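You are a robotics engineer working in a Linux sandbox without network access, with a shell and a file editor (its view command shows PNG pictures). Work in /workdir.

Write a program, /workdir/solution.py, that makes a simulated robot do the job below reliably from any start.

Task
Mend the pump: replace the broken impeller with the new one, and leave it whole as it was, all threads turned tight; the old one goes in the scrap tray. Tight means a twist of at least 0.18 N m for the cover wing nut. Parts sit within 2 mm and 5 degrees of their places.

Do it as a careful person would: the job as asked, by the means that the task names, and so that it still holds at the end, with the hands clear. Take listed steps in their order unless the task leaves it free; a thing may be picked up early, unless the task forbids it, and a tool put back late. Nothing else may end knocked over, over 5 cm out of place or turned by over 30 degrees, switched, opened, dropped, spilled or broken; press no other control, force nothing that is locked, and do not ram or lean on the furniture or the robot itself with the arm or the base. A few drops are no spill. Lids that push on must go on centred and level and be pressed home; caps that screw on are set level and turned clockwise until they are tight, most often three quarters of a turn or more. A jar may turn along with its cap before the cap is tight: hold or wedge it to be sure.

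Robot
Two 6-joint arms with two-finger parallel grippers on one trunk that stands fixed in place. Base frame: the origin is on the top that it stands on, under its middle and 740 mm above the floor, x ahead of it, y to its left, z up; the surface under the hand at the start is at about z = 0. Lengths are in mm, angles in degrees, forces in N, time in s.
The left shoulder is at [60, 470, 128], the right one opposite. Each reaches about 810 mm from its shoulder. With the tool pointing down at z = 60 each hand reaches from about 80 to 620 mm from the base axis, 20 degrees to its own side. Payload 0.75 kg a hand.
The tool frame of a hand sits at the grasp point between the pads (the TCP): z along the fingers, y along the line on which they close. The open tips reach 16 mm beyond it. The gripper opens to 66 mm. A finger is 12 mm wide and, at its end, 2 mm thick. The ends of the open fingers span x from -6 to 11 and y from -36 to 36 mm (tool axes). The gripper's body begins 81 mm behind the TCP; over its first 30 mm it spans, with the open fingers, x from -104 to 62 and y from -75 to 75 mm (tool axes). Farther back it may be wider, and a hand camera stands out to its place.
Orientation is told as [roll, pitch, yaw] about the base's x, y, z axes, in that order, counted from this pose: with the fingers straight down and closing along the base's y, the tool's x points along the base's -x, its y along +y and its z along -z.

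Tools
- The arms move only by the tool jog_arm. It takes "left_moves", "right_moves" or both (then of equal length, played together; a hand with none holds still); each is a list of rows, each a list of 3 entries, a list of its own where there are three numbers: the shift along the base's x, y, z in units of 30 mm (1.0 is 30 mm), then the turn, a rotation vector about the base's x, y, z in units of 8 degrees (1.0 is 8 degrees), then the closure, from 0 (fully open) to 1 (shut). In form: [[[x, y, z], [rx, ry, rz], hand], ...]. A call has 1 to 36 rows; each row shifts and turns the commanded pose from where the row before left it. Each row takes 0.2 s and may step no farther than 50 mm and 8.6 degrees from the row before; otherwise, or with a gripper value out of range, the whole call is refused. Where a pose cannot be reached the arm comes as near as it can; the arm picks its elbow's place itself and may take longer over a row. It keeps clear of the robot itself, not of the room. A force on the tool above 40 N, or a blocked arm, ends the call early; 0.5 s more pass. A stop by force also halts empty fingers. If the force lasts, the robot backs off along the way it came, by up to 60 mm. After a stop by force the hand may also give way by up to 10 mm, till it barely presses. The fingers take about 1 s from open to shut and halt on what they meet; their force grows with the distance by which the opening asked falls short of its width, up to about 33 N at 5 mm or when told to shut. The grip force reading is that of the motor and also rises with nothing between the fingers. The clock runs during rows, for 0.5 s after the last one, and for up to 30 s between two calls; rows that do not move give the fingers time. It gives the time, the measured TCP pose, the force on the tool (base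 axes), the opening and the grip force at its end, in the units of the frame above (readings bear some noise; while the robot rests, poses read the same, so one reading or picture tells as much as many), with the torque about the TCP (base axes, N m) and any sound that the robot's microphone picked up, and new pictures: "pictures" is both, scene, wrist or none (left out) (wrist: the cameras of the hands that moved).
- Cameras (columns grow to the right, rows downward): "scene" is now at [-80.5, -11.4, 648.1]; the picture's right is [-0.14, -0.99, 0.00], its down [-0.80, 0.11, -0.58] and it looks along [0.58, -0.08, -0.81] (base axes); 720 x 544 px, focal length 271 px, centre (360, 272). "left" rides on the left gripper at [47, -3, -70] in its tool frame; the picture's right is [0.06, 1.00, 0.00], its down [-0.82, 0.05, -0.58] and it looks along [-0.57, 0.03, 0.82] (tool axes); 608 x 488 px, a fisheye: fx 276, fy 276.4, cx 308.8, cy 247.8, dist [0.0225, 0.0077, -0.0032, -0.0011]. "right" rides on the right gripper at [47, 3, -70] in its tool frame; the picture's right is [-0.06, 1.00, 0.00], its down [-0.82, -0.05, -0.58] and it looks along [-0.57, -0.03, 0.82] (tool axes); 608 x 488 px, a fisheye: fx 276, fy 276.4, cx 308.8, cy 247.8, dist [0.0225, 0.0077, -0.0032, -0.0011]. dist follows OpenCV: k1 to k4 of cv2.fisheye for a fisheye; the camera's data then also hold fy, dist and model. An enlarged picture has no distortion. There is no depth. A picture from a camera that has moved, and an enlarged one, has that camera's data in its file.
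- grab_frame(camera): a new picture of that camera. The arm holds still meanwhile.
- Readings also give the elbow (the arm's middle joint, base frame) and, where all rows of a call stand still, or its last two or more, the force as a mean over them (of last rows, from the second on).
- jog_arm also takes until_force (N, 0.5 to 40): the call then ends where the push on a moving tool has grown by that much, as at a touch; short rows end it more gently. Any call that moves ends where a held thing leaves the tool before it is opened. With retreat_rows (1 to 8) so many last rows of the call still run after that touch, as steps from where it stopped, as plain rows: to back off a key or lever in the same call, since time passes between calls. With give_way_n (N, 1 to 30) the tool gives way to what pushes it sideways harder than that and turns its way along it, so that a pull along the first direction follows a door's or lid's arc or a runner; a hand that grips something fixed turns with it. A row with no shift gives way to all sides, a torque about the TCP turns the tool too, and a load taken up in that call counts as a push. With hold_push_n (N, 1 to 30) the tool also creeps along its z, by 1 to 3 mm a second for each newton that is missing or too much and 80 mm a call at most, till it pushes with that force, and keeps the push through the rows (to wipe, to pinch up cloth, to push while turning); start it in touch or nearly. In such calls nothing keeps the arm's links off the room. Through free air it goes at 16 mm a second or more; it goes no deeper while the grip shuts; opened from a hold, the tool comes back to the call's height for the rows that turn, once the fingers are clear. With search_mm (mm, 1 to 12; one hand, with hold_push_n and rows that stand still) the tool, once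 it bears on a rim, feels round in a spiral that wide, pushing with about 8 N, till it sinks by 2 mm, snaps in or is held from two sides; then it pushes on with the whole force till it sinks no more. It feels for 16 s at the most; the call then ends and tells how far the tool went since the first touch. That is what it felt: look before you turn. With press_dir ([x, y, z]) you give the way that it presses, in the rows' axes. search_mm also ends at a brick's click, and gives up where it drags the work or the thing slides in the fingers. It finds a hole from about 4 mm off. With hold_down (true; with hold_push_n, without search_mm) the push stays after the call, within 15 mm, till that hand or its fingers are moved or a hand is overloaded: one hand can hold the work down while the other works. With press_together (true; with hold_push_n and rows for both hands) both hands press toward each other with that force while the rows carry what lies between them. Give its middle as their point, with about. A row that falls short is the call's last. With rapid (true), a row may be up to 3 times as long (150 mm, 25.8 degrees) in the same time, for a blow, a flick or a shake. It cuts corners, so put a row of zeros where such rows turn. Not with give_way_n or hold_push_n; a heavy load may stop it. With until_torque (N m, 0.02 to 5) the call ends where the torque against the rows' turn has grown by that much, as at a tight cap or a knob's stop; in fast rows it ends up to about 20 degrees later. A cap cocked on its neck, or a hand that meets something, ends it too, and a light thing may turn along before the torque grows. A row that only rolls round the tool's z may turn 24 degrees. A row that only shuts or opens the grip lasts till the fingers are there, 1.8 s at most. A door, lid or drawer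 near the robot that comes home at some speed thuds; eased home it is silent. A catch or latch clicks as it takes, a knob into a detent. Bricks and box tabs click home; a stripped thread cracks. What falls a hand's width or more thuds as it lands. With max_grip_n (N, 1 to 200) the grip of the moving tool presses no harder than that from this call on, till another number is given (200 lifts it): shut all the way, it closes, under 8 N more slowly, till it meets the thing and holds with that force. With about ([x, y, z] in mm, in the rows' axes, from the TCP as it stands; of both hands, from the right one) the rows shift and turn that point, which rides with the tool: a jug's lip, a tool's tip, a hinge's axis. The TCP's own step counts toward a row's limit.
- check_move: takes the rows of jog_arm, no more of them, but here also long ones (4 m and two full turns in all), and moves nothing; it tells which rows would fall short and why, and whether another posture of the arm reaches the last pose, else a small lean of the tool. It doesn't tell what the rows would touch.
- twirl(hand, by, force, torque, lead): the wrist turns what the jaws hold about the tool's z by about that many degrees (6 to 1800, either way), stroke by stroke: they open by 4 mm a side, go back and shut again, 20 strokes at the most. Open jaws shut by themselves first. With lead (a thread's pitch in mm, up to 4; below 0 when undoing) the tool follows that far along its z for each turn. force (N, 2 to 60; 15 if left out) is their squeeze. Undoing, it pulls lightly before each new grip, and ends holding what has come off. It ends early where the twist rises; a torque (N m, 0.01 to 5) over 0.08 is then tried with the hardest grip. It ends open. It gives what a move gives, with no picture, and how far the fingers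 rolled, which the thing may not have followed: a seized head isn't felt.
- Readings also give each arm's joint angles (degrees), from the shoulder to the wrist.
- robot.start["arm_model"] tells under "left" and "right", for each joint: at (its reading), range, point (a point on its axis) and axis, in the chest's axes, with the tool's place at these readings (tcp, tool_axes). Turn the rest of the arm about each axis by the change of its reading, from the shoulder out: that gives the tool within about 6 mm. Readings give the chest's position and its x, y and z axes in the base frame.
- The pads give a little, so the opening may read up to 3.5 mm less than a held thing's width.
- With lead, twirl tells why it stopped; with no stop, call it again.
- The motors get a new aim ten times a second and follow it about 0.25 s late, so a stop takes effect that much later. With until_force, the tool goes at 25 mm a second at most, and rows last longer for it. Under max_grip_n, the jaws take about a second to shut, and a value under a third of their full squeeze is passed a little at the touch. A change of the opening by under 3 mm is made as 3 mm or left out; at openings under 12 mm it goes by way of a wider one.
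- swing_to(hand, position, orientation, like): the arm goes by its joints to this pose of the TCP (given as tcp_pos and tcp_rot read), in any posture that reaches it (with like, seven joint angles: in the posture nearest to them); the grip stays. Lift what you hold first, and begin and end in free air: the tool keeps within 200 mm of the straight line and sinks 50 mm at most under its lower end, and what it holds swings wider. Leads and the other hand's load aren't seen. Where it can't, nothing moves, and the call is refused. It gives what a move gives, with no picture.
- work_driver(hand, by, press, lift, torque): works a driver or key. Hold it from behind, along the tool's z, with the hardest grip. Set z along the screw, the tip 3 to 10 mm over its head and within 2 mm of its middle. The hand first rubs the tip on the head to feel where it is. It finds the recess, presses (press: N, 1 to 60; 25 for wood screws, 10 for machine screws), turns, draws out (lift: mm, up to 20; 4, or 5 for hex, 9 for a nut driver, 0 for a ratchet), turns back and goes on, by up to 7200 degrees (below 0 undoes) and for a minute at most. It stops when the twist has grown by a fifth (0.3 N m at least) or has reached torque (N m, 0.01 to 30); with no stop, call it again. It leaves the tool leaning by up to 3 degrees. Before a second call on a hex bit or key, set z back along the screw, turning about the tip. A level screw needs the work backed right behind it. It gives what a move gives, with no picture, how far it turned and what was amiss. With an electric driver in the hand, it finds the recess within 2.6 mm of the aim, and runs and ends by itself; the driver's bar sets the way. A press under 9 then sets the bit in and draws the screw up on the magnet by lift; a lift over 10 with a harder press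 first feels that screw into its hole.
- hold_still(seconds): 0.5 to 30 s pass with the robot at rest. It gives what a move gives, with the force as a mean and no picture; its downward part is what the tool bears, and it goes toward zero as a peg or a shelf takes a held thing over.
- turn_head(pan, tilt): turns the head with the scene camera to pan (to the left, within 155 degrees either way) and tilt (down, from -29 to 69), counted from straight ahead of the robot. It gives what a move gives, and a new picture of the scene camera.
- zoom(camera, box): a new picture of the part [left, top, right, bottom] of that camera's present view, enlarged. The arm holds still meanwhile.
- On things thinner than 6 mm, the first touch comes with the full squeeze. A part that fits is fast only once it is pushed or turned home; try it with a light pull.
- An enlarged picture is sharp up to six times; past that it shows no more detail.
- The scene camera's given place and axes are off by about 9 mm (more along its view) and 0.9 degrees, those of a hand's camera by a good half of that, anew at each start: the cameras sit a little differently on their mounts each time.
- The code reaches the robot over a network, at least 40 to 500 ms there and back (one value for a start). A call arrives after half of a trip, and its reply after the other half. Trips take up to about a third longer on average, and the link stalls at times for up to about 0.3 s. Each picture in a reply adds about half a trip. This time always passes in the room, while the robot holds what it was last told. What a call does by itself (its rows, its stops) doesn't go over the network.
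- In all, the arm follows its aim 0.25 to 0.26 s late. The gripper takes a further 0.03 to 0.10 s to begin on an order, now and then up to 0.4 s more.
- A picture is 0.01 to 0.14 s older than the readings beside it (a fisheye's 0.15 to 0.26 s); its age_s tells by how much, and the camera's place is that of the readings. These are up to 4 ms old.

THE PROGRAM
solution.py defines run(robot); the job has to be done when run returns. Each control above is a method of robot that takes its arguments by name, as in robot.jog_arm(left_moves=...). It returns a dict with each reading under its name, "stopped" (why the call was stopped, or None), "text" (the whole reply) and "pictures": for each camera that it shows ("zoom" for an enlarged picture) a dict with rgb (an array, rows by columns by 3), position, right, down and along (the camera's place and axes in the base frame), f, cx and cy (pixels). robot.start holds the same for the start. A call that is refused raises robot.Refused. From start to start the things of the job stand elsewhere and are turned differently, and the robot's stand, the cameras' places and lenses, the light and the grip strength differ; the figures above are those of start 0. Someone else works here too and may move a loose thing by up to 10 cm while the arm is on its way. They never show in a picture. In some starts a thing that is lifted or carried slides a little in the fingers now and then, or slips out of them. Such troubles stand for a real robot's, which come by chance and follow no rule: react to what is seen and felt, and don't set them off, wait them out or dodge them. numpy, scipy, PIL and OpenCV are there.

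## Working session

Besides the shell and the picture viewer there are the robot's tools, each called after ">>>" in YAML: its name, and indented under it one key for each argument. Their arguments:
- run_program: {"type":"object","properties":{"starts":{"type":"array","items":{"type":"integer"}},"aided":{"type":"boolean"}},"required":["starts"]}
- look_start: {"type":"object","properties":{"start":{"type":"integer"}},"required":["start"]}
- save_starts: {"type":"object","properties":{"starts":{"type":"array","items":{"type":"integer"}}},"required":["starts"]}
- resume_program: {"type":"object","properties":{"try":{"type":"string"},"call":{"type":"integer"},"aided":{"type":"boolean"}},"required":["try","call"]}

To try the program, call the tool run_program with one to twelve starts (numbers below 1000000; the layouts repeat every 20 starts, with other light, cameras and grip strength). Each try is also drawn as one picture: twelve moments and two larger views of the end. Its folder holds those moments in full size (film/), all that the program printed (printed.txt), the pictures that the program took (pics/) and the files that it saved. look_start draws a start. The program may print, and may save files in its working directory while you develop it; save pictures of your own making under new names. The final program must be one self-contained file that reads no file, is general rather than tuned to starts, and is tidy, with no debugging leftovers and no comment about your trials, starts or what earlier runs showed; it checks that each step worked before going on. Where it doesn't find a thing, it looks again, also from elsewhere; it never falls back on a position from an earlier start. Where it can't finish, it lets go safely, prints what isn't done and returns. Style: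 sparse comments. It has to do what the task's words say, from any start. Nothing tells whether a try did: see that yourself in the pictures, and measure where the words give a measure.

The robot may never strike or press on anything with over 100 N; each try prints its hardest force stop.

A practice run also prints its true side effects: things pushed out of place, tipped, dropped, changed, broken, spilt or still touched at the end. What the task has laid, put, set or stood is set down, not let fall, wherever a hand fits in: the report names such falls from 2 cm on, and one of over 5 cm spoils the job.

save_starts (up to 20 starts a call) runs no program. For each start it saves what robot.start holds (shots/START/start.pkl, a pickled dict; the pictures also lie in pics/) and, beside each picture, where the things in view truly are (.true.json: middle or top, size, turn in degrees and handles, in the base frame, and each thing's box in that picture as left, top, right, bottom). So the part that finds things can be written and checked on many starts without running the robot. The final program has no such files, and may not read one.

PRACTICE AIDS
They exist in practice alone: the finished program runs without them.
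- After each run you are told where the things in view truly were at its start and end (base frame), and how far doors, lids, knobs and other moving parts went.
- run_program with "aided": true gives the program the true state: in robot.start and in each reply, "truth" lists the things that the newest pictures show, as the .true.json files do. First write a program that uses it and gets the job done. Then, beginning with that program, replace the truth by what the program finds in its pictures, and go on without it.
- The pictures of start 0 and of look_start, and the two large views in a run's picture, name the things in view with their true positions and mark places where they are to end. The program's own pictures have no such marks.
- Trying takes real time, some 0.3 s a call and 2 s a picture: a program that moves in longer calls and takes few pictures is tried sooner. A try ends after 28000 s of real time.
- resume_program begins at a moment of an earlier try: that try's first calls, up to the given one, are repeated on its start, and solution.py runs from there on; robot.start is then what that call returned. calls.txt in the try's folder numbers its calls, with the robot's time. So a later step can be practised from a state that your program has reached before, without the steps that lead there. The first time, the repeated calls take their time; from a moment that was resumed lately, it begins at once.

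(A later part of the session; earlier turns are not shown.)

```bash
cd /workdir && cat src/c_sight.py src/d_parts.py
```

```text
from a_base import *


class Shape:
    """The edges of a thing, and the solids that hide edges."""

    def __init__(self, step):
        self.step = step
        self.points, self.tangents = np.zeros((0, 3)), np.zeros((0, 3))
        self.faces = np.zeros((0, 2, 4))
        self.walls, self.rounds, self.hulls = [], [], []

    def _add(self, points, tangents, faces=((0, 0, 0, 1), (0, 0, 0, -1))):
        self.points, self.tangents = np.vstack([self.points, points]), np.vstack([self.tangents, tangents])
        self.faces = np.vstack([self.faces, np.tile(faces, (len(points), 1, 1))])

    def ring(self, r, z, x=0.0, y=0.0, least=20):
        a = np.linspace(0, 2 * np.pi, max(least, int(2 * np.pi * r / self.step)), endpoint=False)
        self._add(np.c_[x + r * np.cos(a), y + r * np.sin(a), z + 0 * a], np.c_[-np.sin(a), np.cos(a), 0 * a])

    def line(self, *corners, **between):
        for a, b in zip(np.array(corners[:-1], float), np.array(corners[1:], float)):
            n = max(1, round(norm(b - a) / self.step))
            self._add(a + np.outer((np.arange(n) + 0.5) / n, b - a), np.tile(unit(b - a), (n, 1)), **between)

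    def frame(self, x, y, z):
        self.line((-x, -y, z), (x, -y, z), (x, y, z), (-x, y, z), (-x, -y, z))

    def round(self, r, low, high, x=0.0, bore=0.0, outline=True):
        self.rounds.append((x, r, bore, low, high))
        if outline:
            self.walls.append((x, r, low, high))

    def hull(self, corners, outline=False):
        solid = ConvexHull(corners)
        self.hulls.append(np.unique(solid.equations.round(6), axis=0))
        for (i, k), j in np.ndenumerate(solid.neighbors if outline else []):
            if j > i and norm(solid.equations[i] - solid.equations[j]) > 1e-2:
                self.line(*solid.points[np.sort(np.delete(solid.simplices[i], k))], faces=solid.equations[[i, j]])

    def block(self, low, high, outline=False):
        self.hull(list(itertools.product(*zip(low, high))), outline)

    def edgeless(self):
        bare = Shape(self.step)
        bare.rounds, bare.hulls = self.rounds, self.hulls
        return bare

    def edges(self, eye):
        shown = (self.faces @ np.r_[eye, 1]).prod(1) < 0
        points, tangents = [self.points[shown]], [self.tangents[shown]]
        for x, r, low, high in self.walls:
            d = eye[:2] - (x, 0)
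            if norm(d) > 1.1 * r:
                n = max(2, round((high - low) / self.step))
                for side in (1, -1):
                    a = np.arctan2(d[1], d[0]) + side * np.arccos(r / norm(d))
                    z = low + (high - low) * (np.arange(n) + 0.5) / n
                    points.append(np.c_[x + r * np.cos(a) + 0 * z, r * np.sin(a) + 0 * z, z])
                    tangents.append(np.tile([0, 0, 1.0], (n, 1)))
        return np.vstack(points), np.vstack(tangents)

    def hides(self, eye, points, skin=0.25):
        d = points - eye
        d = np.where(np.abs(d) < 1e-9, 1e-9, d)
        hidden = np.zeros(len(points), bool)
        for x, r, bore, low, high in self.rounds:
            o = eye[:2] - (x, 0)
            a, b = (d[:, :2] ** 2).sum(1), d[:, :2] @ o
            root = np.sqrt(np.maximum(b * b - a * (o @ o - (r - skin) ** 2), 0))
            ends = (np.array([[low + skin], [high - skin]]) - eye[2]) / d[:, 2]
            enter = np.maximum(np.maximum((-b - root) / a, ends.min(0)), 0)
            leave = np.minimum(np.minimum((-b + root) / a, ends.max(0)), 1)
            widest = np.maximum(a * enter ** 2 + 2 * b * enter, a * leave ** 2 + 2 * b * leave) + o @ o
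            hidden |= (enter < leave) & (widest > (bore + skin) ** 2 * (bore > 0))
        for planes in self.hulls:
            rate = d @ planes[:, :3].T + 1e-12
            t = -(planes[:, :3] @ eye + planes[:, 3] + skin) / rate
            hidden |= np.where(rate < 0, t, 0).max(1).clip(0) < np.where(rate > 0, t, 1).min(1).clip(None, 1)
        return hidden


class View:
    """A picture, the pose of its camera, and the (shape, pose) pairs that stand in front of things."""

    BINS = 12

    def __init__(self, picture, T, blinds=()):
        self.T, self.rgb, self.blinds = T, picture['rgb'], list(blinds)
        self.f = np.array([picture['f'], picture.get('fy', picture['f'])])
        self.centre = np.array([picture['cx'], picture['cy']]) - 0.5
        self.dist = np.r_[np.array(picture['dist'])[::-1], 1] if picture.get('model') == 'fisheye' else None
        self.size = np.array(self.rgb.shape[1::-1])
        self.image = cv2.GaussianBlur(np.sqrt(self.rgb.astype(np.float32) + 8) * 16, (0, 0), 0.8)
        self._maps = {}

    def project(self, points):
        p = (np.asarray(points, float) - self.T[:3, 3]) @ self.T[:3, :3]
        if self.dist is None:
            return p[..., :2] / np.maximum(p[..., 2:], 1e-3) * self.f + self.centre
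        r = np.hypot(p[..., 0], p[..., 1]) + 1e-9
        t = np.minimum(np.arctan2(r, p[..., 2]), 1.5)
        return p[..., :2] * (t * np.polyval(self.dist, t * t) / r)[..., None] * self.f + self.centre

    def ray(self, pixels):
        m = (np.asarray(pixels, float) - self.centre) / self.f
        r = np.linalg.norm(m, axis=-1, keepdims=True) + 1e-9
        t = np.arctan(r)
        for _ in range(8 * (self.dist is not None)):
            t = r / np.polyval(self.dist, np.minimum(t * t, 2.2))
        return np.concatenate([m * np.sin(t) / r, np.cos(t)], -1) @ self.T[:3, :3].T

    def on_plane(self, pixels, z):
        d = self.ray(pixels)
        return self.T[:3, 3] + d * (z - self.T[2, 3]) / np.minimum(d[..., 2:], -1e-3)

    def scale(self, p):
        return self.f[0] / norm(p - self.T[:3, 3])

    def inside(self, pixels, rim=4):
        ok = ((pixels > rim) & (pixels < self.size - 1 - rim)).all(-1)
        return ok if self.dist is None else ok & (np.linalg.norm(pixels - self.centre, axis=-1) < 300 - rim)

    def clear(self, points, others=(), skin=0.25):
        """Which of these points nothing hides."""
        seen = self.inside(self.project(points))
        for items, margin in ((others, skin), (self.blinds, -0.4)):
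            for shape, T in items:
                back = inv(T)
                seen &= ~shape.hides(apply(back, self.T[:3, 3]), apply(back, points), margin)
        return seen

    def outline(self, items, others=()):
        """Visible edge points of the items, with their pixels and the edges' normals in the picture."""
        points, tangents = [], []
        for shape, T in items:
            p, t = shape.edges(apply(inv(T), self.T[:3, 3]))
            points.append(apply(T, p))
            tangents.append(t @ T[:3, :3].T)
        points, tangents = np.vstack(points), np.vstack(tangents)
        seen = self.clear(points, list(items) + list(others))
        points, pixels = points[seen], self.project(points[seen])
        along = self.project(points + 0.1 * tangents[seen]) - pixels
        along /= np.linalg.norm(along, axis=1, keepdims=True) + 1e-9
        return points, pixels, np.c_[-along[:, 1], along[:, 0]]

    def sample(self, image, pixels):
        pixels = pixels.astype(np.float32)
        return cv2.remap(image, pixels[..., 0], pixels[..., 1], cv2.INTER_LINEAR, borderMode=cv2.BORDER_REPLICATE)

    def match(self, pixels, normals, reach):
        """For each pixel, the offset along its normal to the likeliest edge, and a weight."""
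        o = np.arange(-np.ceil(reach) - 1, np.ceil(reach) + 1.01, 0.5)
        across = pixels[:, None] + o[None, :, None] * normals[:, None]
        along = np.c_[normals[:, 1], -normals[:, 0]][:, None]
        profile = sum(self.sample(self.image, across + k * along) for k in (-1, 0, 1)) / 3
        o, slope = o[2:-2], np.linalg.norm(profile[:, 3:-1] - profile[:, 1:-3], axis=2)
        peaks = np.zeros_like(slope)
        peaks[:, 1:-1] = slope[:, 1:-1] * ((slope[:, 1:-1] >= slope[:, :-2]) & (slope[:, 1:-1] > slope[:, 2:]))
        merit = np.sqrt(np.minimum(peaks, 40)) * np.exp(-0.5 * (o / (0.6 * reach)) ** 2) * (peaks > 3.5)
        rows, best = np.arange(len(slope)), np.clip(merit.argmax(1), 1, len(o) - 2)
        a, b, c = (slope[rows, best + k] for k in (-1, 0, 1))
        offset = o[best] + 0.25 * np.clip((a - c) / np.minimum(a - 2 * b + c, -1e-6), -2, 2)
        return offset, (merit.max(1) > 0) * np.minimum(b / 15, 1)

    def edge_maps(self, spread):
        """How much each pixel's surroundings look like an edge, for each direction of the edge's normal."""
        if spread not in self._maps:
            dx, dy = cv2.Sobel(self.image, -1, 1, 0) / 8, cv2.Sobel(self.image, -1, 0, 1) / 8
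            maps = []
            for a in np.arange(self.BINS) * np.pi / self.BINS:
                across = np.linalg.norm(dx * np.cos(a) + dy * np.sin(a), axis=2)
                along = np.linalg.norm(dy * np.cos(a) - dx * np.sin(a), axis=2)
                edge = np.clip((across - 2 * along - 1) / 6, 0, 1).astype(np.float32)
                maps.append(cv2.GaussianBlur(cv2.dilate(edge, np.ones((spread, spread))), (0, 0), 0.3 + spread / 3))
            self._maps[spread] = np.array(maps) - 0.5 * np.roll(maps, self.BINS // 2, 0)
        return self._maps[spread]

    def score(self, pixels, normals, spread=3):
        """The edge likeness of outlines, given as pixels of shape (tries, points, 2)."""
        bins = np.round(np.arctan2(normals[:, 1], normals[:, 0]) / np.pi * self.BINS).astype(int) % self.BINS
        at = np.clip(pixels + 0.5, 0, self.size - 1).astype(int)
        return self.edge_maps(spread)[bins, at[..., 1], at[..., 0]].mean(-1)


class Fit:
    def __init__(self, T, share=0.0, information=None):
        self.T, self.quality, self.information = T, share, information


def quality(found):
    return found.quality


def carried(items, T):
    return [(shape, T @ local) for shape, local in items]


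def fit(views, items, T, sigma, reaches=NARROW, others=(), least=50):
    """Moves a rigid group of items onto the edges in the views; sigma and the result are in the group's own axes."""
    prior, stiffness = T, np.diag(1 / np.asarray(sigma, float) ** 2)
    for reach in reaches:
        marks = []
        for view in views:
            points, pixels, normals = view.outline(carried(items, T), others)
            if len(points) > 5:
                span = max(2.0, reach * view.scale(points.mean(0)))
                offset, weight = view.match(pixels, normals, span)
                marks.append((view, apply(inv(T), points), pixels + offset[:, None] * normals, normals, weight, span))
        if not marks:
            return Fit(T)
        for _ in range(3):
            H, b, hits = np.zeros((6, 6)), stiffness @ gap(inv(prior) @ T, np.eye(4)), []
            for view, local, target, normals, weight, span in marks:
                r, *moved = (((view.project(apply(T, local + d)) - target) * normals).sum(1)
                             for d in np.vstack([np.zeros(3), 0.01 * np.eye(3)]))
                slope = (np.array(moved) - r).T / 0.01
                J = np.hstack([slope, np.radians(np.cross(local, slope))])
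                w = 16 * weight / (span ** 2 + 16 * r ** 2)
                H += J.T @ (J * w[:, None])
                b += J.T @ (w * r)
                hits.append((np.abs(r) < 0.45 * span) & (weight > 0))
            T = T @ nudge(-np.linalg.solve(H + stiffness, b))
    hits = np.concatenate(hits)
    return Fit(T, hits.sum() / max(len(hits), least), H)


def best_few(scores, places, count, apart):
    picked = []
    scores = np.array(scores, float)
    while len(picked) < count and scores.max() > 0:
        picked.append(int(scores.argmax()))
        scores[np.linalg.norm(places - places[picked[-1]], axis=1) < apart] = 0
    return picked


def slide(view, items, T, reach, count=3, others=()):
    """Poses at which the outline, shifted in the picture by up to reach pixels, lies best on edges."""
    _, pixels, normals = view.outline(carried(items, T), others)
    if len(pixels) < 10:
        return []
    shifts = np.array(list(itertools.product(np.arange(-reach, reach + 1, 2), repeat=2)))
    middle, found = pixels.mean(0), []
    for k in best_few(view.score(pixels + shifts[:, None], normals, 5), shifts, count, 8):
        turn = turn_onto(view.ray(middle), view.ray(middle + shifts[k]))
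        found.append(pose(view.T[:3, 3] - turn @ view.T[:3, 3], turn) @ T)
    return found


def sweep(view, items, poses, radius, count=3, others=()):
    """The best of the poses, each shifted along the table by up to radius."""
    distance = norm(poses[0][:3, 3] - view.T[:3, 3])
    grain, cells = max(0.6, 1.4 * distance / view.f[0]), int(radius / (0.1 * distance)) + 1
    half = radius / cells
    shifts = np.array(list(itertools.product(np.arange(-half, half + grain / 2, grain), repeat=2)))
    tries = []
    for T, x, y in itertools.product(poses, *[np.arange(half - radius, radius, 2 * half)] * 2):
        T = pose((x, y, 0)) @ T
        points, pixels, normals = view.outline(carried(items, T), others)
        if len(points) > 30:
            some = np.linspace(0, len(points) - 1, min(len(points), 120)).astype(int)
            slope = np.array([view.project(points[some] + d) - pixels[some] for d in np.eye(3)[:2]])
            scores = view.score(pixels[some] + np.tensordot(shifts, slope, 1), normals[some])
            tries += [(scores[k], pose((*shifts[k], 0)) @ T) for k in best_few(scores, shifts, 2, 4 * grain)]
    if not tries:
        return []
    places = np.array([apply(T, [[12, 0, 0], [0, 0, 12]]).ravel() for _, T in tries])
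    return [tries[k][1] for k in best_few([score for score, _ in tries], places, count, 6 * grain)]


def best_fit(view, items, starts, sigma, others=()):
    fits = [fit([view], items, T, sigma, others=others) for T in starts]
    return max(fits, key=quality, default=Fit(pose()))


def scan(view, items, T, sigma, radius, turns=(0,), others=()):
    """Fits the items near T; unless that fits well, also tries them shifted and turned."""
    found = fit([view], items, T, sigma, others=others)
    if found.quality < SURE:
        starts = [found.T] + sweep(view, items, [T @ spun(angle) for angle in turns], radius, others=others)
        found = max(found, best_fit(view, items, starts, sigma, others), key=quality)
    return found


from c_sight import *


def finger_edges(width):
    s = Shape(2.0)
    for side in (1, -1):
        for chain in ([(9.24, 0.37, 14.45), (20.41, 25.4, -42)], [(10.1, 0, 9.45), (19.62, 5.78, -42)],
                      [(10.11, 0, 15.45), (-1.53, 0, 15.45), (-24.94, 6.51, -50)]):
            s.line(*[(x, side * (width / 2 + y), z) for x, y, z in chain])
    return s


def finger_solids(width):
    tip, waist, root = (-1.5, 10.1, 0, 1.2, 15.5), (-22, 20.4, 5.7, 25.4, -42), (-28, 31, 6.5, 33, -50)
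    s = Shape(1)
    for side in (1, -1):
        for cuts in ((tip, waist), (waist, root, root[:4] + (-85,))):
            s.hull([(x, side * (width / 2 + y), cut[4]) for cut in cuts for x in cut[:2] for y in cut[2:4]])
    return s


def gripper_points(width):
    """Points on the outside of the open fingers, the camera and the gripper's body."""
    y = width / 2
    cuts = ((-2, 10, y + 2, 15), (-12, 16, y + 14, -14), (-28, 31, y + 33, -45), (-28, 62, 30, -62),
            (-104, 62, 75, -81), (-104, 62, 75, -140))
    return np.array([(x, y, z) for back, front, half, z in cuts
                     for x in np.linspace(back, front, 12) for y in np.linspace(-half, half, 11)])


def body_shape():
    s = Shape(2.5)
    s.frame(79.8, 59.7, 6.3)
    for r, z in ((42.95, 56), (42.95, 105), (39.15, 105), (38.1, 104), (33.85, 100), (33.85, 58.2)):
        s.ring(r, z)
    s.round(42.95, 56, 100, bore=33.85)
    s.round(42.95, 100, 105, bore=38.4, outline=False)
    s.round(42.95, 56, 58.2, outline=False)
    for k in (1, -1):
        s.block((k * 41, -9.9, 90), (k * 69.9, 9.9, 103.8), True)
    s.block((-35, -52, 0), (35, 45, 45))
    s.block((10, 33, 62), (36, 78, 92))
    return s


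def pin_shape(low, high):
    s = Shape(0.5)
    s.ring(2.03, high)
    s.ring(2.98, high - 1.05)
    s.round(2.98, low, high - 1.05)
    return s


def tray_shape():
    s = Shape(4)
    for k in range(4):
        for half, z in ((65, 35), (62, 35), (64, 0)):
            s.line(*apply(spun(90 * k), [(half, -52, z), (half, 52, z)]))
        s.hull(apply(spun(90 * k), list(itertools.product((62, 65), (-62, 62), (0, 35)))))
    s.block((-63, -63, 0), (63, 63, 4))
    return s


def nut_shape():
    s = Shape(1)
    for r, z in ((7.82, 0), (7.82, 9.05), (3.33, 9.05)):
        s.ring(r, z)
    s.round(7.82, 0, 9.05)
    wing = ((4.8, 8.6), (11.4, 18.9), (14.6, 19.5), (17.4, 17.8), (17.9, 12.2), (11.7, 4.2), (7, 3.3))
    for k in (1, -1):
        s.hull([(k * x, y, z) for x, z in wing for y in (2, -2)], True)
    return s


def cover_shape():
    s = Shape(2)
    for r, z in ((43, 5), (16.1, 40), (11.8, 40)):
        s.ring(r, z)
    s.round(43, 0, 5, outline=False)
    s.round(16, 5, 40, bore=11.8, outline=False)
    for k in (1, -1):
        s.line((k * 42.5, 9.8, 5), (k * 70, 9.8, 5), (k * 70, -9.8, 5), (k * 42.5, -9.8, 5))
        s.ring(3.93, 5, k * 60)
    s.block((-70, -9.8, 0), (70, 9.8, 5))
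    return s


def screen_shape():
    s = Shape(1.5)
    s.ring(37.3, 2.5)
    s.ring(5.05, 24)
    s.round(37.3, 0, 2.5, outline=False)
    s.round(7.1, 2.5, 21.5)
    for count, r in ((10, 12.8), (16, 20.6), (22, 28.4)):
        for a in np.linspace(0, 2 * np.pi, count, endpoint=False):
            s.ring(2.5, 2.5, r * np.cos(a), r * np.sin(a), least=6)
    return s


def cap_shape():
    s = Shape(1)
    for r, z in ((7, 14), (8.95, 12.5), (8.95, 0)):
        s.ring(r, z)
    s.round(8.95, 0, 12.5)
    return s


def impeller_shape(vanes):
    s = Shape(1.5)
    for r, z in ((28, 2.5), (9, 24), (3.3, 24)):
        s.ring(r, z)
    s.round(28, 0, 2.5, outline=False)
    s.round(9, 2.5, 24)
    vane = [(x, y, z) for x, top in ((9, 13.7), (27.9, 11.6)) for y in (1.25, -1.25) for z in (2, top)]
    for k in range(vanes):
        s.hull(apply(spun(60 * k), vane), True)
    return s


class Thing:
    """period: the turn after which it looks the same; redness: the range of log(red / green) on its patch."""

    redness, patch, floor, sure = (-9, 9), (0, 0), 0, 0.75

    def __init__(self):
        self.T, self.lost, self.vouched, self.decoys = pose((250, 0, 0)), True, True, []

    def items(self):
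        return [(self.shape, pose())]

    def turns(self):
        return np.arange(0, self.period, min(20, 400 / self.radius))

    def has_its_colour(self, view, T):
        a = np.linspace(0, 2 * np.pi, 24)
        points = apply(T, np.c_[self.patch[0] * np.cos(a), self.patch[0] * np.sin(a), self.patch[1] + 0 * a])
        colour = np.log(view.sample(view.rgb, view.project(points)[None])[0] + 4.0)
        redness = (colour[:, 0] - colour[:, 1])[view.clear(points)]
        return len(redness) < 10 or self.redness[0] < np.median(redness) < self.redness[1]


class Tray(Thing):
    name, shape, radius, height, period = 'scrap tray', tray_shape(), 85, 35, 90
    redness, patch, sure = (0.5, 9), (35, 4), 0.6


class Part(Thing):
    """tip, twist, ahead: how it is gripped; entry: how far over its seat it meets its guide;
    bite: how far it goes on from there unhindered; loose: it has too much play to tell where the pump is."""

    twist, ahead, bite, loose = 0, 3.0, 4.5, False

    def __init__(self, x=0.0, mounted=True):
        super().__init__()
        self.seat = pose((x, 0, self.level))
        self.local = self.seat if mounted else None
        self.grasp = self.leaning_grasp(0)

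    def leaning_grasp(self, angle):
        tips = pose((0, 0, self.tip + 6 * np.sin(np.radians(abs(angle)))), rot([0, angle, 0]))
        return inv(spun(self.twist) @ tips @ pose((self.ahead, 0, 15.5), DOWN))


class Nut(Part):
    name, shape, radius, height, period = 'wing nut', nut_shape(), 18, 20, 180
    level, entry, tip, opening, width, ahead, bite = 110, 8.2, 2.2, 43, 14.3, 0.1, 1.2
    thread, undone = 6.1, 0.0

    def off_the_cover(self, T):
        return up(max(self.level + 1.3 - T[2, 3], 0)) @ T


class Cover(Part):
    name, shape, radius, height, period = 'cover', cover_shape(), 70, 40, 180
    level, entry, tip, opening, width, twist = 105, 13.2, 20, 50, 31, 90


class Screen(Part):
    name, shape, radius, height, period = 'lint screen', screen_shape(), 38, 24, 180
    level, entry, tip, opening, width, loose = 100, 5, 9, 32, 12.5, True


class Cap(Part):
    name, shape, radius, height, period = 'red cap', cap_shape(), 9, 14, 1
    level, entry, tip, opening, width = 84, 8.1, 3, 30, 16.5
    redness, patch = (0.3, 9), (7.5, 13.5)


class NewImpeller(Part):
    name, shape, radius, height, period = 'new impeller', impeller_shape(6), 28, 24, 60
    level, entry, tip, opening, width = 60, 32.1, 16, 30, 16.5
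    redness, patch, floor = (-9, 0.17), (6, 24), 3


class OldImpeller(NewImpeller):
    name, shape, period = 'broken impeller', impeller_shape(0), 1
    redness = (0.05, 0.6)


class Pump(Thing):
    name, shape, radius, height, period = 'pump', body_shape(), 85, 145, 360
    stud, shaft = pin_shape(104, 118.2), pin_shape(60, 92.1)

    def __init__(self, parts):
        super().__init__()
        self.parts = parts

    def items(self, doubtful=None):
        mounted = [part for part in self.parts if part.local is not None]
        lid = max([part.level for part in mounted if part.radius > 35], default=0)
        return ([(self.shape, pose()), (self.shaft, pose())] + [(self.stud, pose((x, 0, 0))) for x in (60, -60)]
                + [(part.shape.edgeless() if part.loose or part is doubtful else part.shape, part.local)
                   for part in mounted if part.level >= lid])
```

```bash
cd /workdir && cat src/e_hand.py src/f_find.py
```

```text
from b_arm import *
from d_parts import *


def camera_pose(picture):
    return pose(picture['position'], nearest_rotation(np.stack([picture[k] for k in ('right', 'down', 'along')], 1)))


def whitener(found, floor, about):
    """Weights for a fitted pose's error, with a least uncertainty that holds about the given point."""
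    lever = np.eye(6)
    lever[:3, 3:] = np.radians(np.cross(about, np.eye(3)).T)
    spread = 4 * np.linalg.inv(found.information + 1e-4 * np.eye(6)) + lever @ np.diag(floor) ** 2 @ lever.T
    return np.linalg.cholesky(np.linalg.inv(spread)).T


class Hand(Arm):
    """An arm with its camera, calibrated on the fingers and on the pump."""

    def __init__(self, link, side):
        super().__init__(link, side)
        self.mount = self.given_mount = inv(self.reported) @ camera_pose(link.robot.start['pictures'][side])
        self.sightings, self.finger_sighting, self.calibrated = [], None, False
        self.part, self.grasp, self.way_back = None, None, []
        self.home = np.r_[250, 360 * np.sign(self.shoulder[1]), 220, 0, 0, 0]
        self.home[5] = self.bearing(self.home)

    def view(self, picture, q=None):
        return View(picture, self.tool(q) @ self.mount, [(finger_solids(self.width), self.tool(q))])

    def snapshot(self):
        time.sleep(PICTURE_AGE)
        return self.link.call('grab_frame', camera=self.side)['pictures'][self.side]

    def look(self):
        return self.view(self.snapshot())

    def peer(self, p, radius):
        """An enlarged view round a point."""
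        view = self.view(self.link.robot.start['pictures'][self.side])
        box = zoom_box(view, p, radius)
        time.sleep(PICTURE_AGE)
        return self.view(self.link.call('zoom', camera=self.side, box=box)['pictures']['zoom'])

    def find_fingers(self, pictures):
        views = [View(picture, self.mount) for picture in pictures]
        items = [(finger_edges(self.width), pose())]
        starts = [pose()]
        if self.finger_sighting is None:
            points, _, normals = views[0].outline(items)
            shifts = np.array(list(itertools.product(np.arange(-22, 23, 2.0), repeat=3)))
            scores = sum(view.score(view.project(points + shifts[:, None]), normals, 5) for view in views)
            starts = [pose(shifts[k]) for k in best_few(scores, shifts, 4, 5)]
        found = max((fit(views, items, T, [9, 9, 9, 0.7, 0.7, 0.7]) for T in starts), key=quality)
        note(self.side, 'fingers', found.quality)
        if found.quality > GOOD:
            self.finger_sighting = (inv(self.mount) @ found.T, whitener(found, [0.15, 0.1, 0.3, 0.1, 0.15, 0.4], [4, 0, 10]))
            self.mount = inv(found.T) @ self.mount
        return found

    def adjust(self, pump):
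        """Fits the joints' zero points, the arm's foot and the camera's mount to all sightings."""
        def unpack(x):
            return x[:6], x[6:9], self.given_mount @ nudge(x[9:])

        def errors(x):
            offsets, base, mount = unpack(x)
            out = [x / ([3] * 6 + [15, 15, 2] + [7] * 3 + [0.6] * 3)]
            if self.finger_sighting:
                out.append(self.finger_sighting[1] @ gap(inv(mount @ self.finger_sighting[0]), np.eye(4)))
            for q, seen, weight in self.sightings:
                out.append(weight @ gap(inv(pose(base) @ self.chain.forward(q + offsets) @ mount @ seen) @ pump, np.eye(4)))
            return np.concatenate(out)

        solved = least_squares(errors, np.zeros(15), loss='soft_l1', f_scale=2)
        self.offsets, self.base, self.mount = unpack(solved.x)
        return norm(solved.fun[15:]) / np.sqrt(max(len(solved.fun) - 15, 1))

    def circle(self, middle):
        """Pictures of a point from several sides, each with the joint angles at which it was taken."""
        bearing, shots = self.bearing(middle), []
        for yaw, out, aside, height in ((0, 0, 0, 105), (-65, 0, 14, 95), (-130, -6, -8, 95), (-40, -16, 0, 130),
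                                        (20, 12, 0, 85), (65, 0, -14, 95), (130, -6, 8, 95), (90, -8, 14, 100)):
            axis = rz(bearing) @ rot([aside, out, 0]) @ [0, 0, 1]
            for back in np.arange(0, 0.5, 0.04):
                d = unit(axis - back * rz(bearing)[:, 0])
                spec = tool_spec(pose(middle + height * d, turn_onto([0, 0, 1], d) @ rz(bearing + yaw) @ DOWN), bearing + yaw)
                if self.reaches(spec, 12):
                    break
            self.go(spec)
            shots.append((self.snapshot(), self.q))
        return shots

    def sight(self, shot, items, pump, radius):
        view, sigma = self.view(*shot), [30, 30, 30, 6, 6, 6]
        fits = [fit([view], items, pump, sigma, WIDE)]
        if fits[0].quality < 0.75:
            starts = sweep(view, items, [pump @ spun(angle) for angle in (0, -4, 4)], radius, 4)
            fits += [fit([view], items, T, sigma, WIDE) for T in starts]
            for _ in range(2):
                fits = [fit([view], items, found.T, sigma, WIDE) for found in sorted(fits, key=quality)[-3:]]
        found = max(fits, key=quality)
        note(self.side, 'cal', round(found.quality, 2), gap(found.T @ up(100), pump @ up(100)))
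        return found.quality, (shot[1], inv(view.T) @ found.T, whitener(found, [0.25] * 3 + [0.1] * 3, [0, 0, 100]))

    def calibrate(self, items, pump, shots):
        self.sightings, best = [], 0.0
        self.find_fingers([picture for picture, _ in shots])
        self.adjust(pump)
        for shot in shots:
            merit, sighting = self.sight(shot, items, pump, 50)
            if merit > best:
                best, self.sightings = merit, [sighting]
            if best > 0.78:
                break
        for _ in range(2 * (best > GOOD)):
            self.adjust(pump)
            seen = [self.sight(shot, items, pump, 12) for shot in shots]
            self.sightings = [sighting for merit, sighting in seen if merit > max(GOOD, 0.8 * best)]
        misfit = self.adjust(pump)
        note(self.side, 'misfit', misfit, self.offsets, self.base, gap(inv(self.given_mount) @ self.mount, np.eye(4)))
        self.calibrated = len(self.sightings) >= 5 and misfit < 2.5 and self.finger_sighting is not None

    def distance(self, T):
        return norm(T[:2, 3] - (self.shoulder + self.base)[:2])

    def spec_for(self, T, grasp, period, yaw=None):
        """The tool's spec for a part at T, which may be turned by whole periods to bring the tool near this yaw."""
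        yaw = self.bearing(T[:3, 3]) if yaw is None else yaw
        off = tool_spec(T @ inv(grasp), yaw)[5] - yaw
        return tool_spec(T @ spun(wrap(off, period) - off) @ inv(grasp), yaw)

    def spec_on(self, part, T, yaw=None):
        return self.spec_for(T, part.grasp, part.period if yaw is None else 1, yaw)

    def holds_squarely(self):
        return lean(DOWN @ self.grasp[:3, :3]) < 6

    def rise(self, height):
        """Goes straight up; returns by how much it fell short."""
        goal = above(self.spec(), height)
        self.glide(goal)
        return goal[2] - self.spec()[2]

    def travel(self, goal, skyline=160.0):
        """Goes up, across and down, with all that hangs below the tool over the skyline."""
        here = self.spec()
        hang = max(16.0, self.grasp[2, 3] + 2 if self.part else 0)
        way = [np.r_[spec[:2], max(spec[2], skyline + hang), spec[3:]] for spec in (here, here, goal, goal)]
        if norm(goal[:2] - here[:2]) < 15 and abs(goal[5] - here[5]) < 10:
            way = []
        self.go(*map(self.within_reach, way + [goal]))

    def venture(self, q):
        """Goes by the joints, and remembers the way back."""
        self.way_back.append(self.q)
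        self.shift(q)

    def park(self):
        while self.way_back:
            self.shift(self.way_back[-1])
            self.way_back.pop()
        if norm(self.spec()[:3] - self.home[:3]) > 30:
            self.travel(self.home)

    def flat_joints(self, p, contact):
        """Joint angles that bring a point of the tool to p, with the fingers pointing outward and nearly level."""
        def joints(x):
            return np.r_[x[:3], 0, x[3], -self.offsets[5] - self.offsets[3]]

        def errors(x):
            T = self.tool(joints(x))
            return np.r_[apply(T, contact) - p, 200 * (T[2, 2] + np.sin(np.radians(13)))]

        return joints(least_squares(errors, [self.sign * self.bearing(p), -20, 120, -40]).x)


class Head:
    def __init__(self, link):
        self.link, self.picture, self.aside = link, link.robot.start['pictures']['scene'], 0
        self.pan, self.tilt = link.robot.start['head pan, tilt']

    def look(self, aside=0):
        if aside == self.aside:
            reply = self.link.call('grab_frame', camera='scene')
        else:
            reply = self.link.call('turn_head', pan=self.pan + aside, tilt=min(self.tilt + abs(aside) / 4, 69))
        self.picture, self.aside = reply['pictures']['scene'], aside
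        return View(self.picture, camera_pose(self.picture))

    def peer(self, p, radius):
        view = View(self.picture, camera_pose(self.picture))
        return View(self.link.call('zoom', camera='scene', box=zoom_box(view, p, radius))['pictures']['zoom'], view.T)


def zoom_box(view, p, radius):
    half = np.clip(radius * view.scale(p), view.size[0] / 12, view.size[1] / 2 - 1)
    half = np.array([half * (view.size[0] / view.size[1] if view.dist is None else 1), half])
    middle = np.clip(view.project(p), half, view.size - half - 1)
    return [int(v) for v in (*(middle - half), *(middle + half))]


class Link:
    def __init__(self, robot):
        self.robot, self.heard = robot, ''
        self.hands = [Hand(self, side) for side in ('left', 'right')]
        self.head = Head(self)

    def call(self, name, **arguments):
        reply = getattr(self.robot, name)(**arguments)
        self.heard += reply['text'].partition('heard:')[2].partition('\n')[0]
        for hand in self.hands:
            if hand.side + '_tcp_pos' in reply:
                hand.read(reply)
        return reply


from e_hand import *


class Bench:
    """What is known of the things on the table, and the ways to find them."""

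    def __init__(self, robot):
        self.link = Link(robot)
        self.hands, self.head = self.link.hands, self.link.head
        self.nuts, self.cover, self.screen, self.cap = [Nut(60), Nut(-60)], Cover(), Screen(), Cap()
        self.old, self.new = OldImpeller(), NewImpeller(mounted=False)
        self.parts = self.nuts + [self.cover, self.screen, self.cap, self.old, self.new]
        self.pump, self.tray = Pump(self.parts), Tray()

    def other(self, hand):
        return self.hands[hand is self.hands[0]]

    def lying(self, but=None):
        busy = [but] + [hand.part for hand in self.hands]
        return [part for part in self.parts if part.local is None and not part.lost and part not in busy]

    def in_the_way(self, thing):
        return [] if thing is self.pump or self.pump.lost else carried(self.pump.items(), self.pump.T)

    def examine(self, camera, thing, centre, radius):
        """Looks for a thing in an enlarged picture round a point on the table."""
        view = camera.peer(centre + [0, 0, thing.height / 2], radius + 1.3 * thing.radius)
        items, others = thing.items(), self.in_the_way(thing)
        starts = sweep(view, items, [upright(centre, angle) for angle in thing.turns()], radius, 4, others)
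        least = max(50, 0.7 * len(view.outline(carried(items, upright(centre)))[0]))
        found = max((fit([view], items, T, [10, 10, 8, 1, 1, 8], reaches, others, least)
                     for T in starts for reaches in (NARROW, WIDE)), key=quality, default=Fit(pose()))
        keep('examine', view, thing=type(thing).__name__, T=found.T, quality=found.quality)
        note('examine', thing.name, centre, round(found.quality, 2), found.T[:3, 3], round(heading(found.T)), thing.has_its_colour(view, found.T))
        middle = np.array([0, 0, 0.6 * thing.height])
        T = upright(view.on_plane(view.project(apply(found.T, middle)), middle[2] + thing.floor) - middle, heading(found.T))
        taken = [(part.T, 15) for part in self.lying(thing)] + [(S, 15) for S in thing.decoys] + [(S, 62) for _, S in others[:1]]
        plausible = thing.has_its_colour(view, found.T) and all(norm(S[:2, 3] - T[:2, 3]) > apart for S, apart in taken)
        return Fit(T, found.quality * plausible)

    def outlooks(self):
        """The cameras to search with, each with its view: the head's, then the hands' from over the table."""
        for hand in self.hands:
            hand.park()
        for aside in (0, 25, -25):
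            yield self.head, self.head.look(aside)
        for hand in self.hands:
            for x, y, yaw in ((340, 100, 90), (300, 150, -90), (170, 220, 0)):
                p = np.array([x, y * np.sign(hand.shoulder[1]), 250])
                hand.travel(np.r_[p, 0, 0, hand.bearing(p) + yaw])
                yield hand, hand.look()
            hand.park()

    def hunt(self, thing):
        """Searches the table: the likeliest places first, then outward from where the thing last was."""
        grid = np.array(list(itertools.product(range(-40, 500, 100), range(-400, 401, 100), [2])), float)
        grid = grid[np.argsort(np.linalg.norm(grid - thing.T[:3, 3], axis=1))]
        for camera, view in self.outlooks():
            places, best = [], Fit(thing.T)
            if thing.radius > 20 and camera is self.head:
                poses = [upright((250, y, 0), angle) for y in (-220, 220) for angle in range(0, min(thing.period, 180), 12)]
                likely = sweep(view, thing.items(), poses, 220, 12, self.in_the_way(thing))
                places = [(T[:3, 3] + [0, 0, 2], 20) for T in likely if thing.has_its_colour(view, T)]
            near = np.linalg.norm(grid - view.T[:3, 3], axis=1) < 1.6 * view.T[2, 3]
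            for centre, radius in places + [(centre, 55) for centre in grid[near & view.clear(grid)]]:
                best = max(best, self.examine(camera, thing, centre, radius), key=quality)
                if best.quality > thing.sure:
                    break
            if best.quality > GOOD:
                thing.T, thing.lost, thing.vouched = best.T, False, best.quality > thing.sure
                return
        thing.decoys = []
        raise Failed('the %s cannot be found' % thing.name)

    def miss(self, thing):
        """A thing is not where it was thought to be; a doubtful find is not taken for it again."""
        thing.lost, thing.decoys = True, thing.decoys + [thing.T] * (not thing.vouched)
        return Failed('the %s is not where it was' % thing.name)

    def need(self, thing):
        if thing.lost:
            self.hunt(thing)
        return thing.T

    def seat(self, part):
        return self.need(self.pump) @ (part.seat if part.local is None else part.local)

    def able_hands(self, part, T):
        """The hands that can work at the part's seat, the one nearest to T first."""
        able = [hand for hand in self.hands
                if hand.reaches(above(hand.spec_for(self.seat(part), part.grasp, 1), part.entry + 12), 4)]
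        able = able or [min(self.hands, key=lambda hand: hand.distance(self.seat(part)))]
        return sorted(able, key=lambda hand: hand.distance(T))

    def hand_for(self, part, T):
        return self.able_hands(part, T)[0]

    def sight_pump(self, hand, doubtful=None):
        """The pump's pose as this hand's camera sees it now, not judged by the doubtful part on it."""
        view = hand.look()
        if hand.part:
            view.blinds.append((hand.part.shape, hand.tool() @ hand.grasp))
        if self.other(hand).way_back:
            view.blinds.append((finger_solids(0), self.other(hand).tool()))
        found = scan(view, self.pump.items(doubtful), self.pump.T, [4, 4, 1, 0.3, 0.3, 3], 14, (0, -4, 4, -8, 8))
        keep('pump', view, T=found.T, quality=found.quality)
        note('pump', round(found.quality, 2), gap(found.T @ up(105), self.pump.T @ up(105)))
        if found.quality < FAIR:
            raise self.miss(self.pump)
        T = levelled(found.T, 105)
        self.pump.T = upright(T[:3, 3] * [1, 1, 0], heading(T))
        return T

    def sight_part(self, hand, part, T, radius, sigma=(4, 4, 1.5, 0.4, 0.4, 8)):
        view = hand.peer(apply(T, [0, 0, part.height / 2]), 1.15 * part.radius + radius)
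        found = scan(view, part.items(), T, sigma, radius, wrap(part.turns(), part.period))
        keep('part', view, thing=type(part).__name__, T=found.T, quality=found.quality)
        note('part', part.name, round(found.quality, 2), gap(found.T, T))
        return found.T if found.quality > GOOD else None

    def sight_held(self, hand):
        """Measures how the part lies in the fingers."""
        part, tool = hand.part, hand.tool()
        if hand.width < part.width - 5:
            raise Failed('the %s has slipped out' % part.name)
        middle = apply(tool @ hand.grasp, [0, 0, part.height / 2])
        view, items = hand.peer(middle, 1.1 * part.radius + 10), carried(part.items(), hand.grasp)
        found = fit([view], items, tool, [3, 2, 2, 0.7, 2, 6])
        for turns, swings in (((0, -9, 9, -18, 18, -27, 27), [0]), ((0, -18, 18), (-7, 7, -15, 15, -25, 25))):
            if found.quality < SURE:
                guesses = [tool @ nudge([0, 0, 12, 0, swing, 0]) @ up(-12) @ hand.grasp @ spun(turn) @ inv(hand.grasp)
                           for swing in swings for turn in turns[:1 if part.period == 1 else None]]
                reach = 2 * int(4 * view.scale(middle))
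                starts = [found.T] + guesses + [T for guess in guesses for T in slide(view, items, guess, reach, 1)]
                better = best_fit(view, items, starts, [3, 2, 3, 0.7, 3, 8])
                found = better if better.quality > found.quality + 0.08 * any(swings) else found
        keep('held', view, thing=type(part).__name__, T=found.T @ hand.grasp, quality=found.quality, tool=tool, grasp=hand.grasp)
        note('held', part.name, round(found.quality, 2), gap(inv(tool) @ found.T @ hand.grasp, hand.grasp), 'width', hand.width)
        if found.quality > GOOD:
            hand.grasp = inv(tool) @ found.T @ hand.grasp
        return found.quality > GOOD

    def survey(self, part):
        """Points on the table, and how far each is from anything but bare wood."""
        view = self.head.look()
        x, y = np.meshgrid(np.arange(-60, 480, 4.0), np.arange(-440, 440, 4.0), indexing='ij')
        points = np.stack([x, y, 0 * x], -1)
        pixels = view.project(points)
        hue = np.diff(np.log(view.sample(cv2.GaussianBlur(view.rgb.astype(np.float32), (0, 0), 1), pixels) + 6), axis=-1)
        seen = view.inside(pixels)
        bare = seen & (np.linalg.norm(hue - np.median(hue[seen & (x < 250) & (abs(y) < 330)], 0), axis=-1) < 0.2)
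        room = 4 * cv2.distanceTransform(np.pad(bare, 1).astype(np.uint8), cv2.DIST_L2, 5)[1:-1, 1:-1]
        keep('spot', view, bare=bare)
        points, room = points.reshape(-1, 3), room.ravel()
        for thing in self.lying(part) + [self.pump]:
            room = np.minimum(room, np.linalg.norm(points - thing.T[:3, 3], axis=1) - thing.radius - 8)
        return points, room

    def best_spot(self, points, room, part, hands):
        size, middle = max(part.radius, 18), self.pump.T[:3, 3]
        reach = np.array([np.linalg.norm((points - hand.shoulder - hand.base)[:, :2], axis=1) for hand in hands])
        cost = np.abs(reach - 310).max(0) + 0.6 * np.linalg.norm(points - middle, axis=1)
        cost += 8 * np.maximum(size + 28 - room, 0) + 3 * np.abs(points[:, 0] - np.clip(points[:, 0], 50, middle[0]))
        usable = ((room > size + 10) & (reach.min(0) > 215) & (reach.max(0) < 555)
                  & (np.linalg.norm(points, axis=1) > 125) & (points[:, 0] < middle[0] + 70))
        for p in points[usable][np.argsort(cost[usable])]:
            specs = [hand.spec_for(pose(p), part.grasp, 1) for hand in hands]
            if all(self.clearance(hand, part, spec) > 0 and hand.reaches(spec, 10) for hand, spec in zip(hands, specs)):
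                return p
        return None

    def free_spot(self, part, hands):
        """A bare place at which these hands can set the part down; room is left for the cover and for a handover."""
        points, room = self.survey(part)
        later = [(self.new, self.hands)] if len(hands) == 1 else []
        if self.cover.local is not None and part is not self.cover:
            later.append((self.cover, [self.hand_for(self.cover, self.pump.T)]))
        rooms = [room]
        for thing, users in later[::-1]:
            p = self.best_spot(points, rooms[-1], thing, users)
            if p is not None:
                rooms.append(np.minimum(rooms[-1], np.linalg.norm(points - p, axis=1) - thing.radius - 14))
        spots = (self.best_spot(points, room, part, hands) for room in rooms[::-1])
        return next((p for p in spots if p is not None), None)

    def clearance(self, hand, part, spec):
        """How far the gripper stays from the pump, the head's post and the other parts, all taken as upright posts."""
        posts = [((nut.seat[0, 3], 0, 120 if nut.local is None else 138), 22) for nut in self.nuts]
        posts += [((0, 0, 108), 50), ((0, 0, 126 if self.cover.local is None else 148), 24), ((20, 50, 95), 30)]
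        posts = [(apply(self.pump.T, top), radius) for top, radius in posts] + [(hand.base + [0, 0, 700], 40)]
        posts += [(apply(other.T, [0, 0, other.height]), 18) for other in self.lying(part)]
        points = apply(tool_pose(spec), gripper_points(part.opening))
        return min(np.maximum(points[:, 2] - top[2], np.linalg.norm(points[:, :2] - top[:2], axis=1) - radius).min()
                   for top, radius in posts)

    def stance(self, hand, part, near):
        """The tool's spec for gripping a part on the table: upright and near this yaw, as far as there is room."""
        middle, ways = hand.bearing(part.T[:3, 3]), []
        for yaw, tilt in itertools.product(np.r_[near, middle + np.arange(-150, 151, 15)], (0, -13, 13, -25, 25)):
            for period in {part.period, 1}:
                spec = hand.spec_for(part.T, part.leaning_grasp(tilt), period, yaw)
                askew = abs(wrap(spec[5] - part.twist - heading(part.T), part.period)) > 3
                if isinstance(part, Nut) and abs(wrap(spec[5] - heading(part.T), 180)) > 40:
                    continue
                cost = abs(spec[5] - near) / 100 + abs(tilt) / 3 + 3 * askew
                ways.append((cost + max(-self.clearance(hand, part, spec), 0), spec))
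        for _, spec in sorted(ways, key=lambda way: way[0]):
            if abs(spec[5] - middle) < 163 and hand.reaches(spec):
                return spec
        raise self.miss(part)
```

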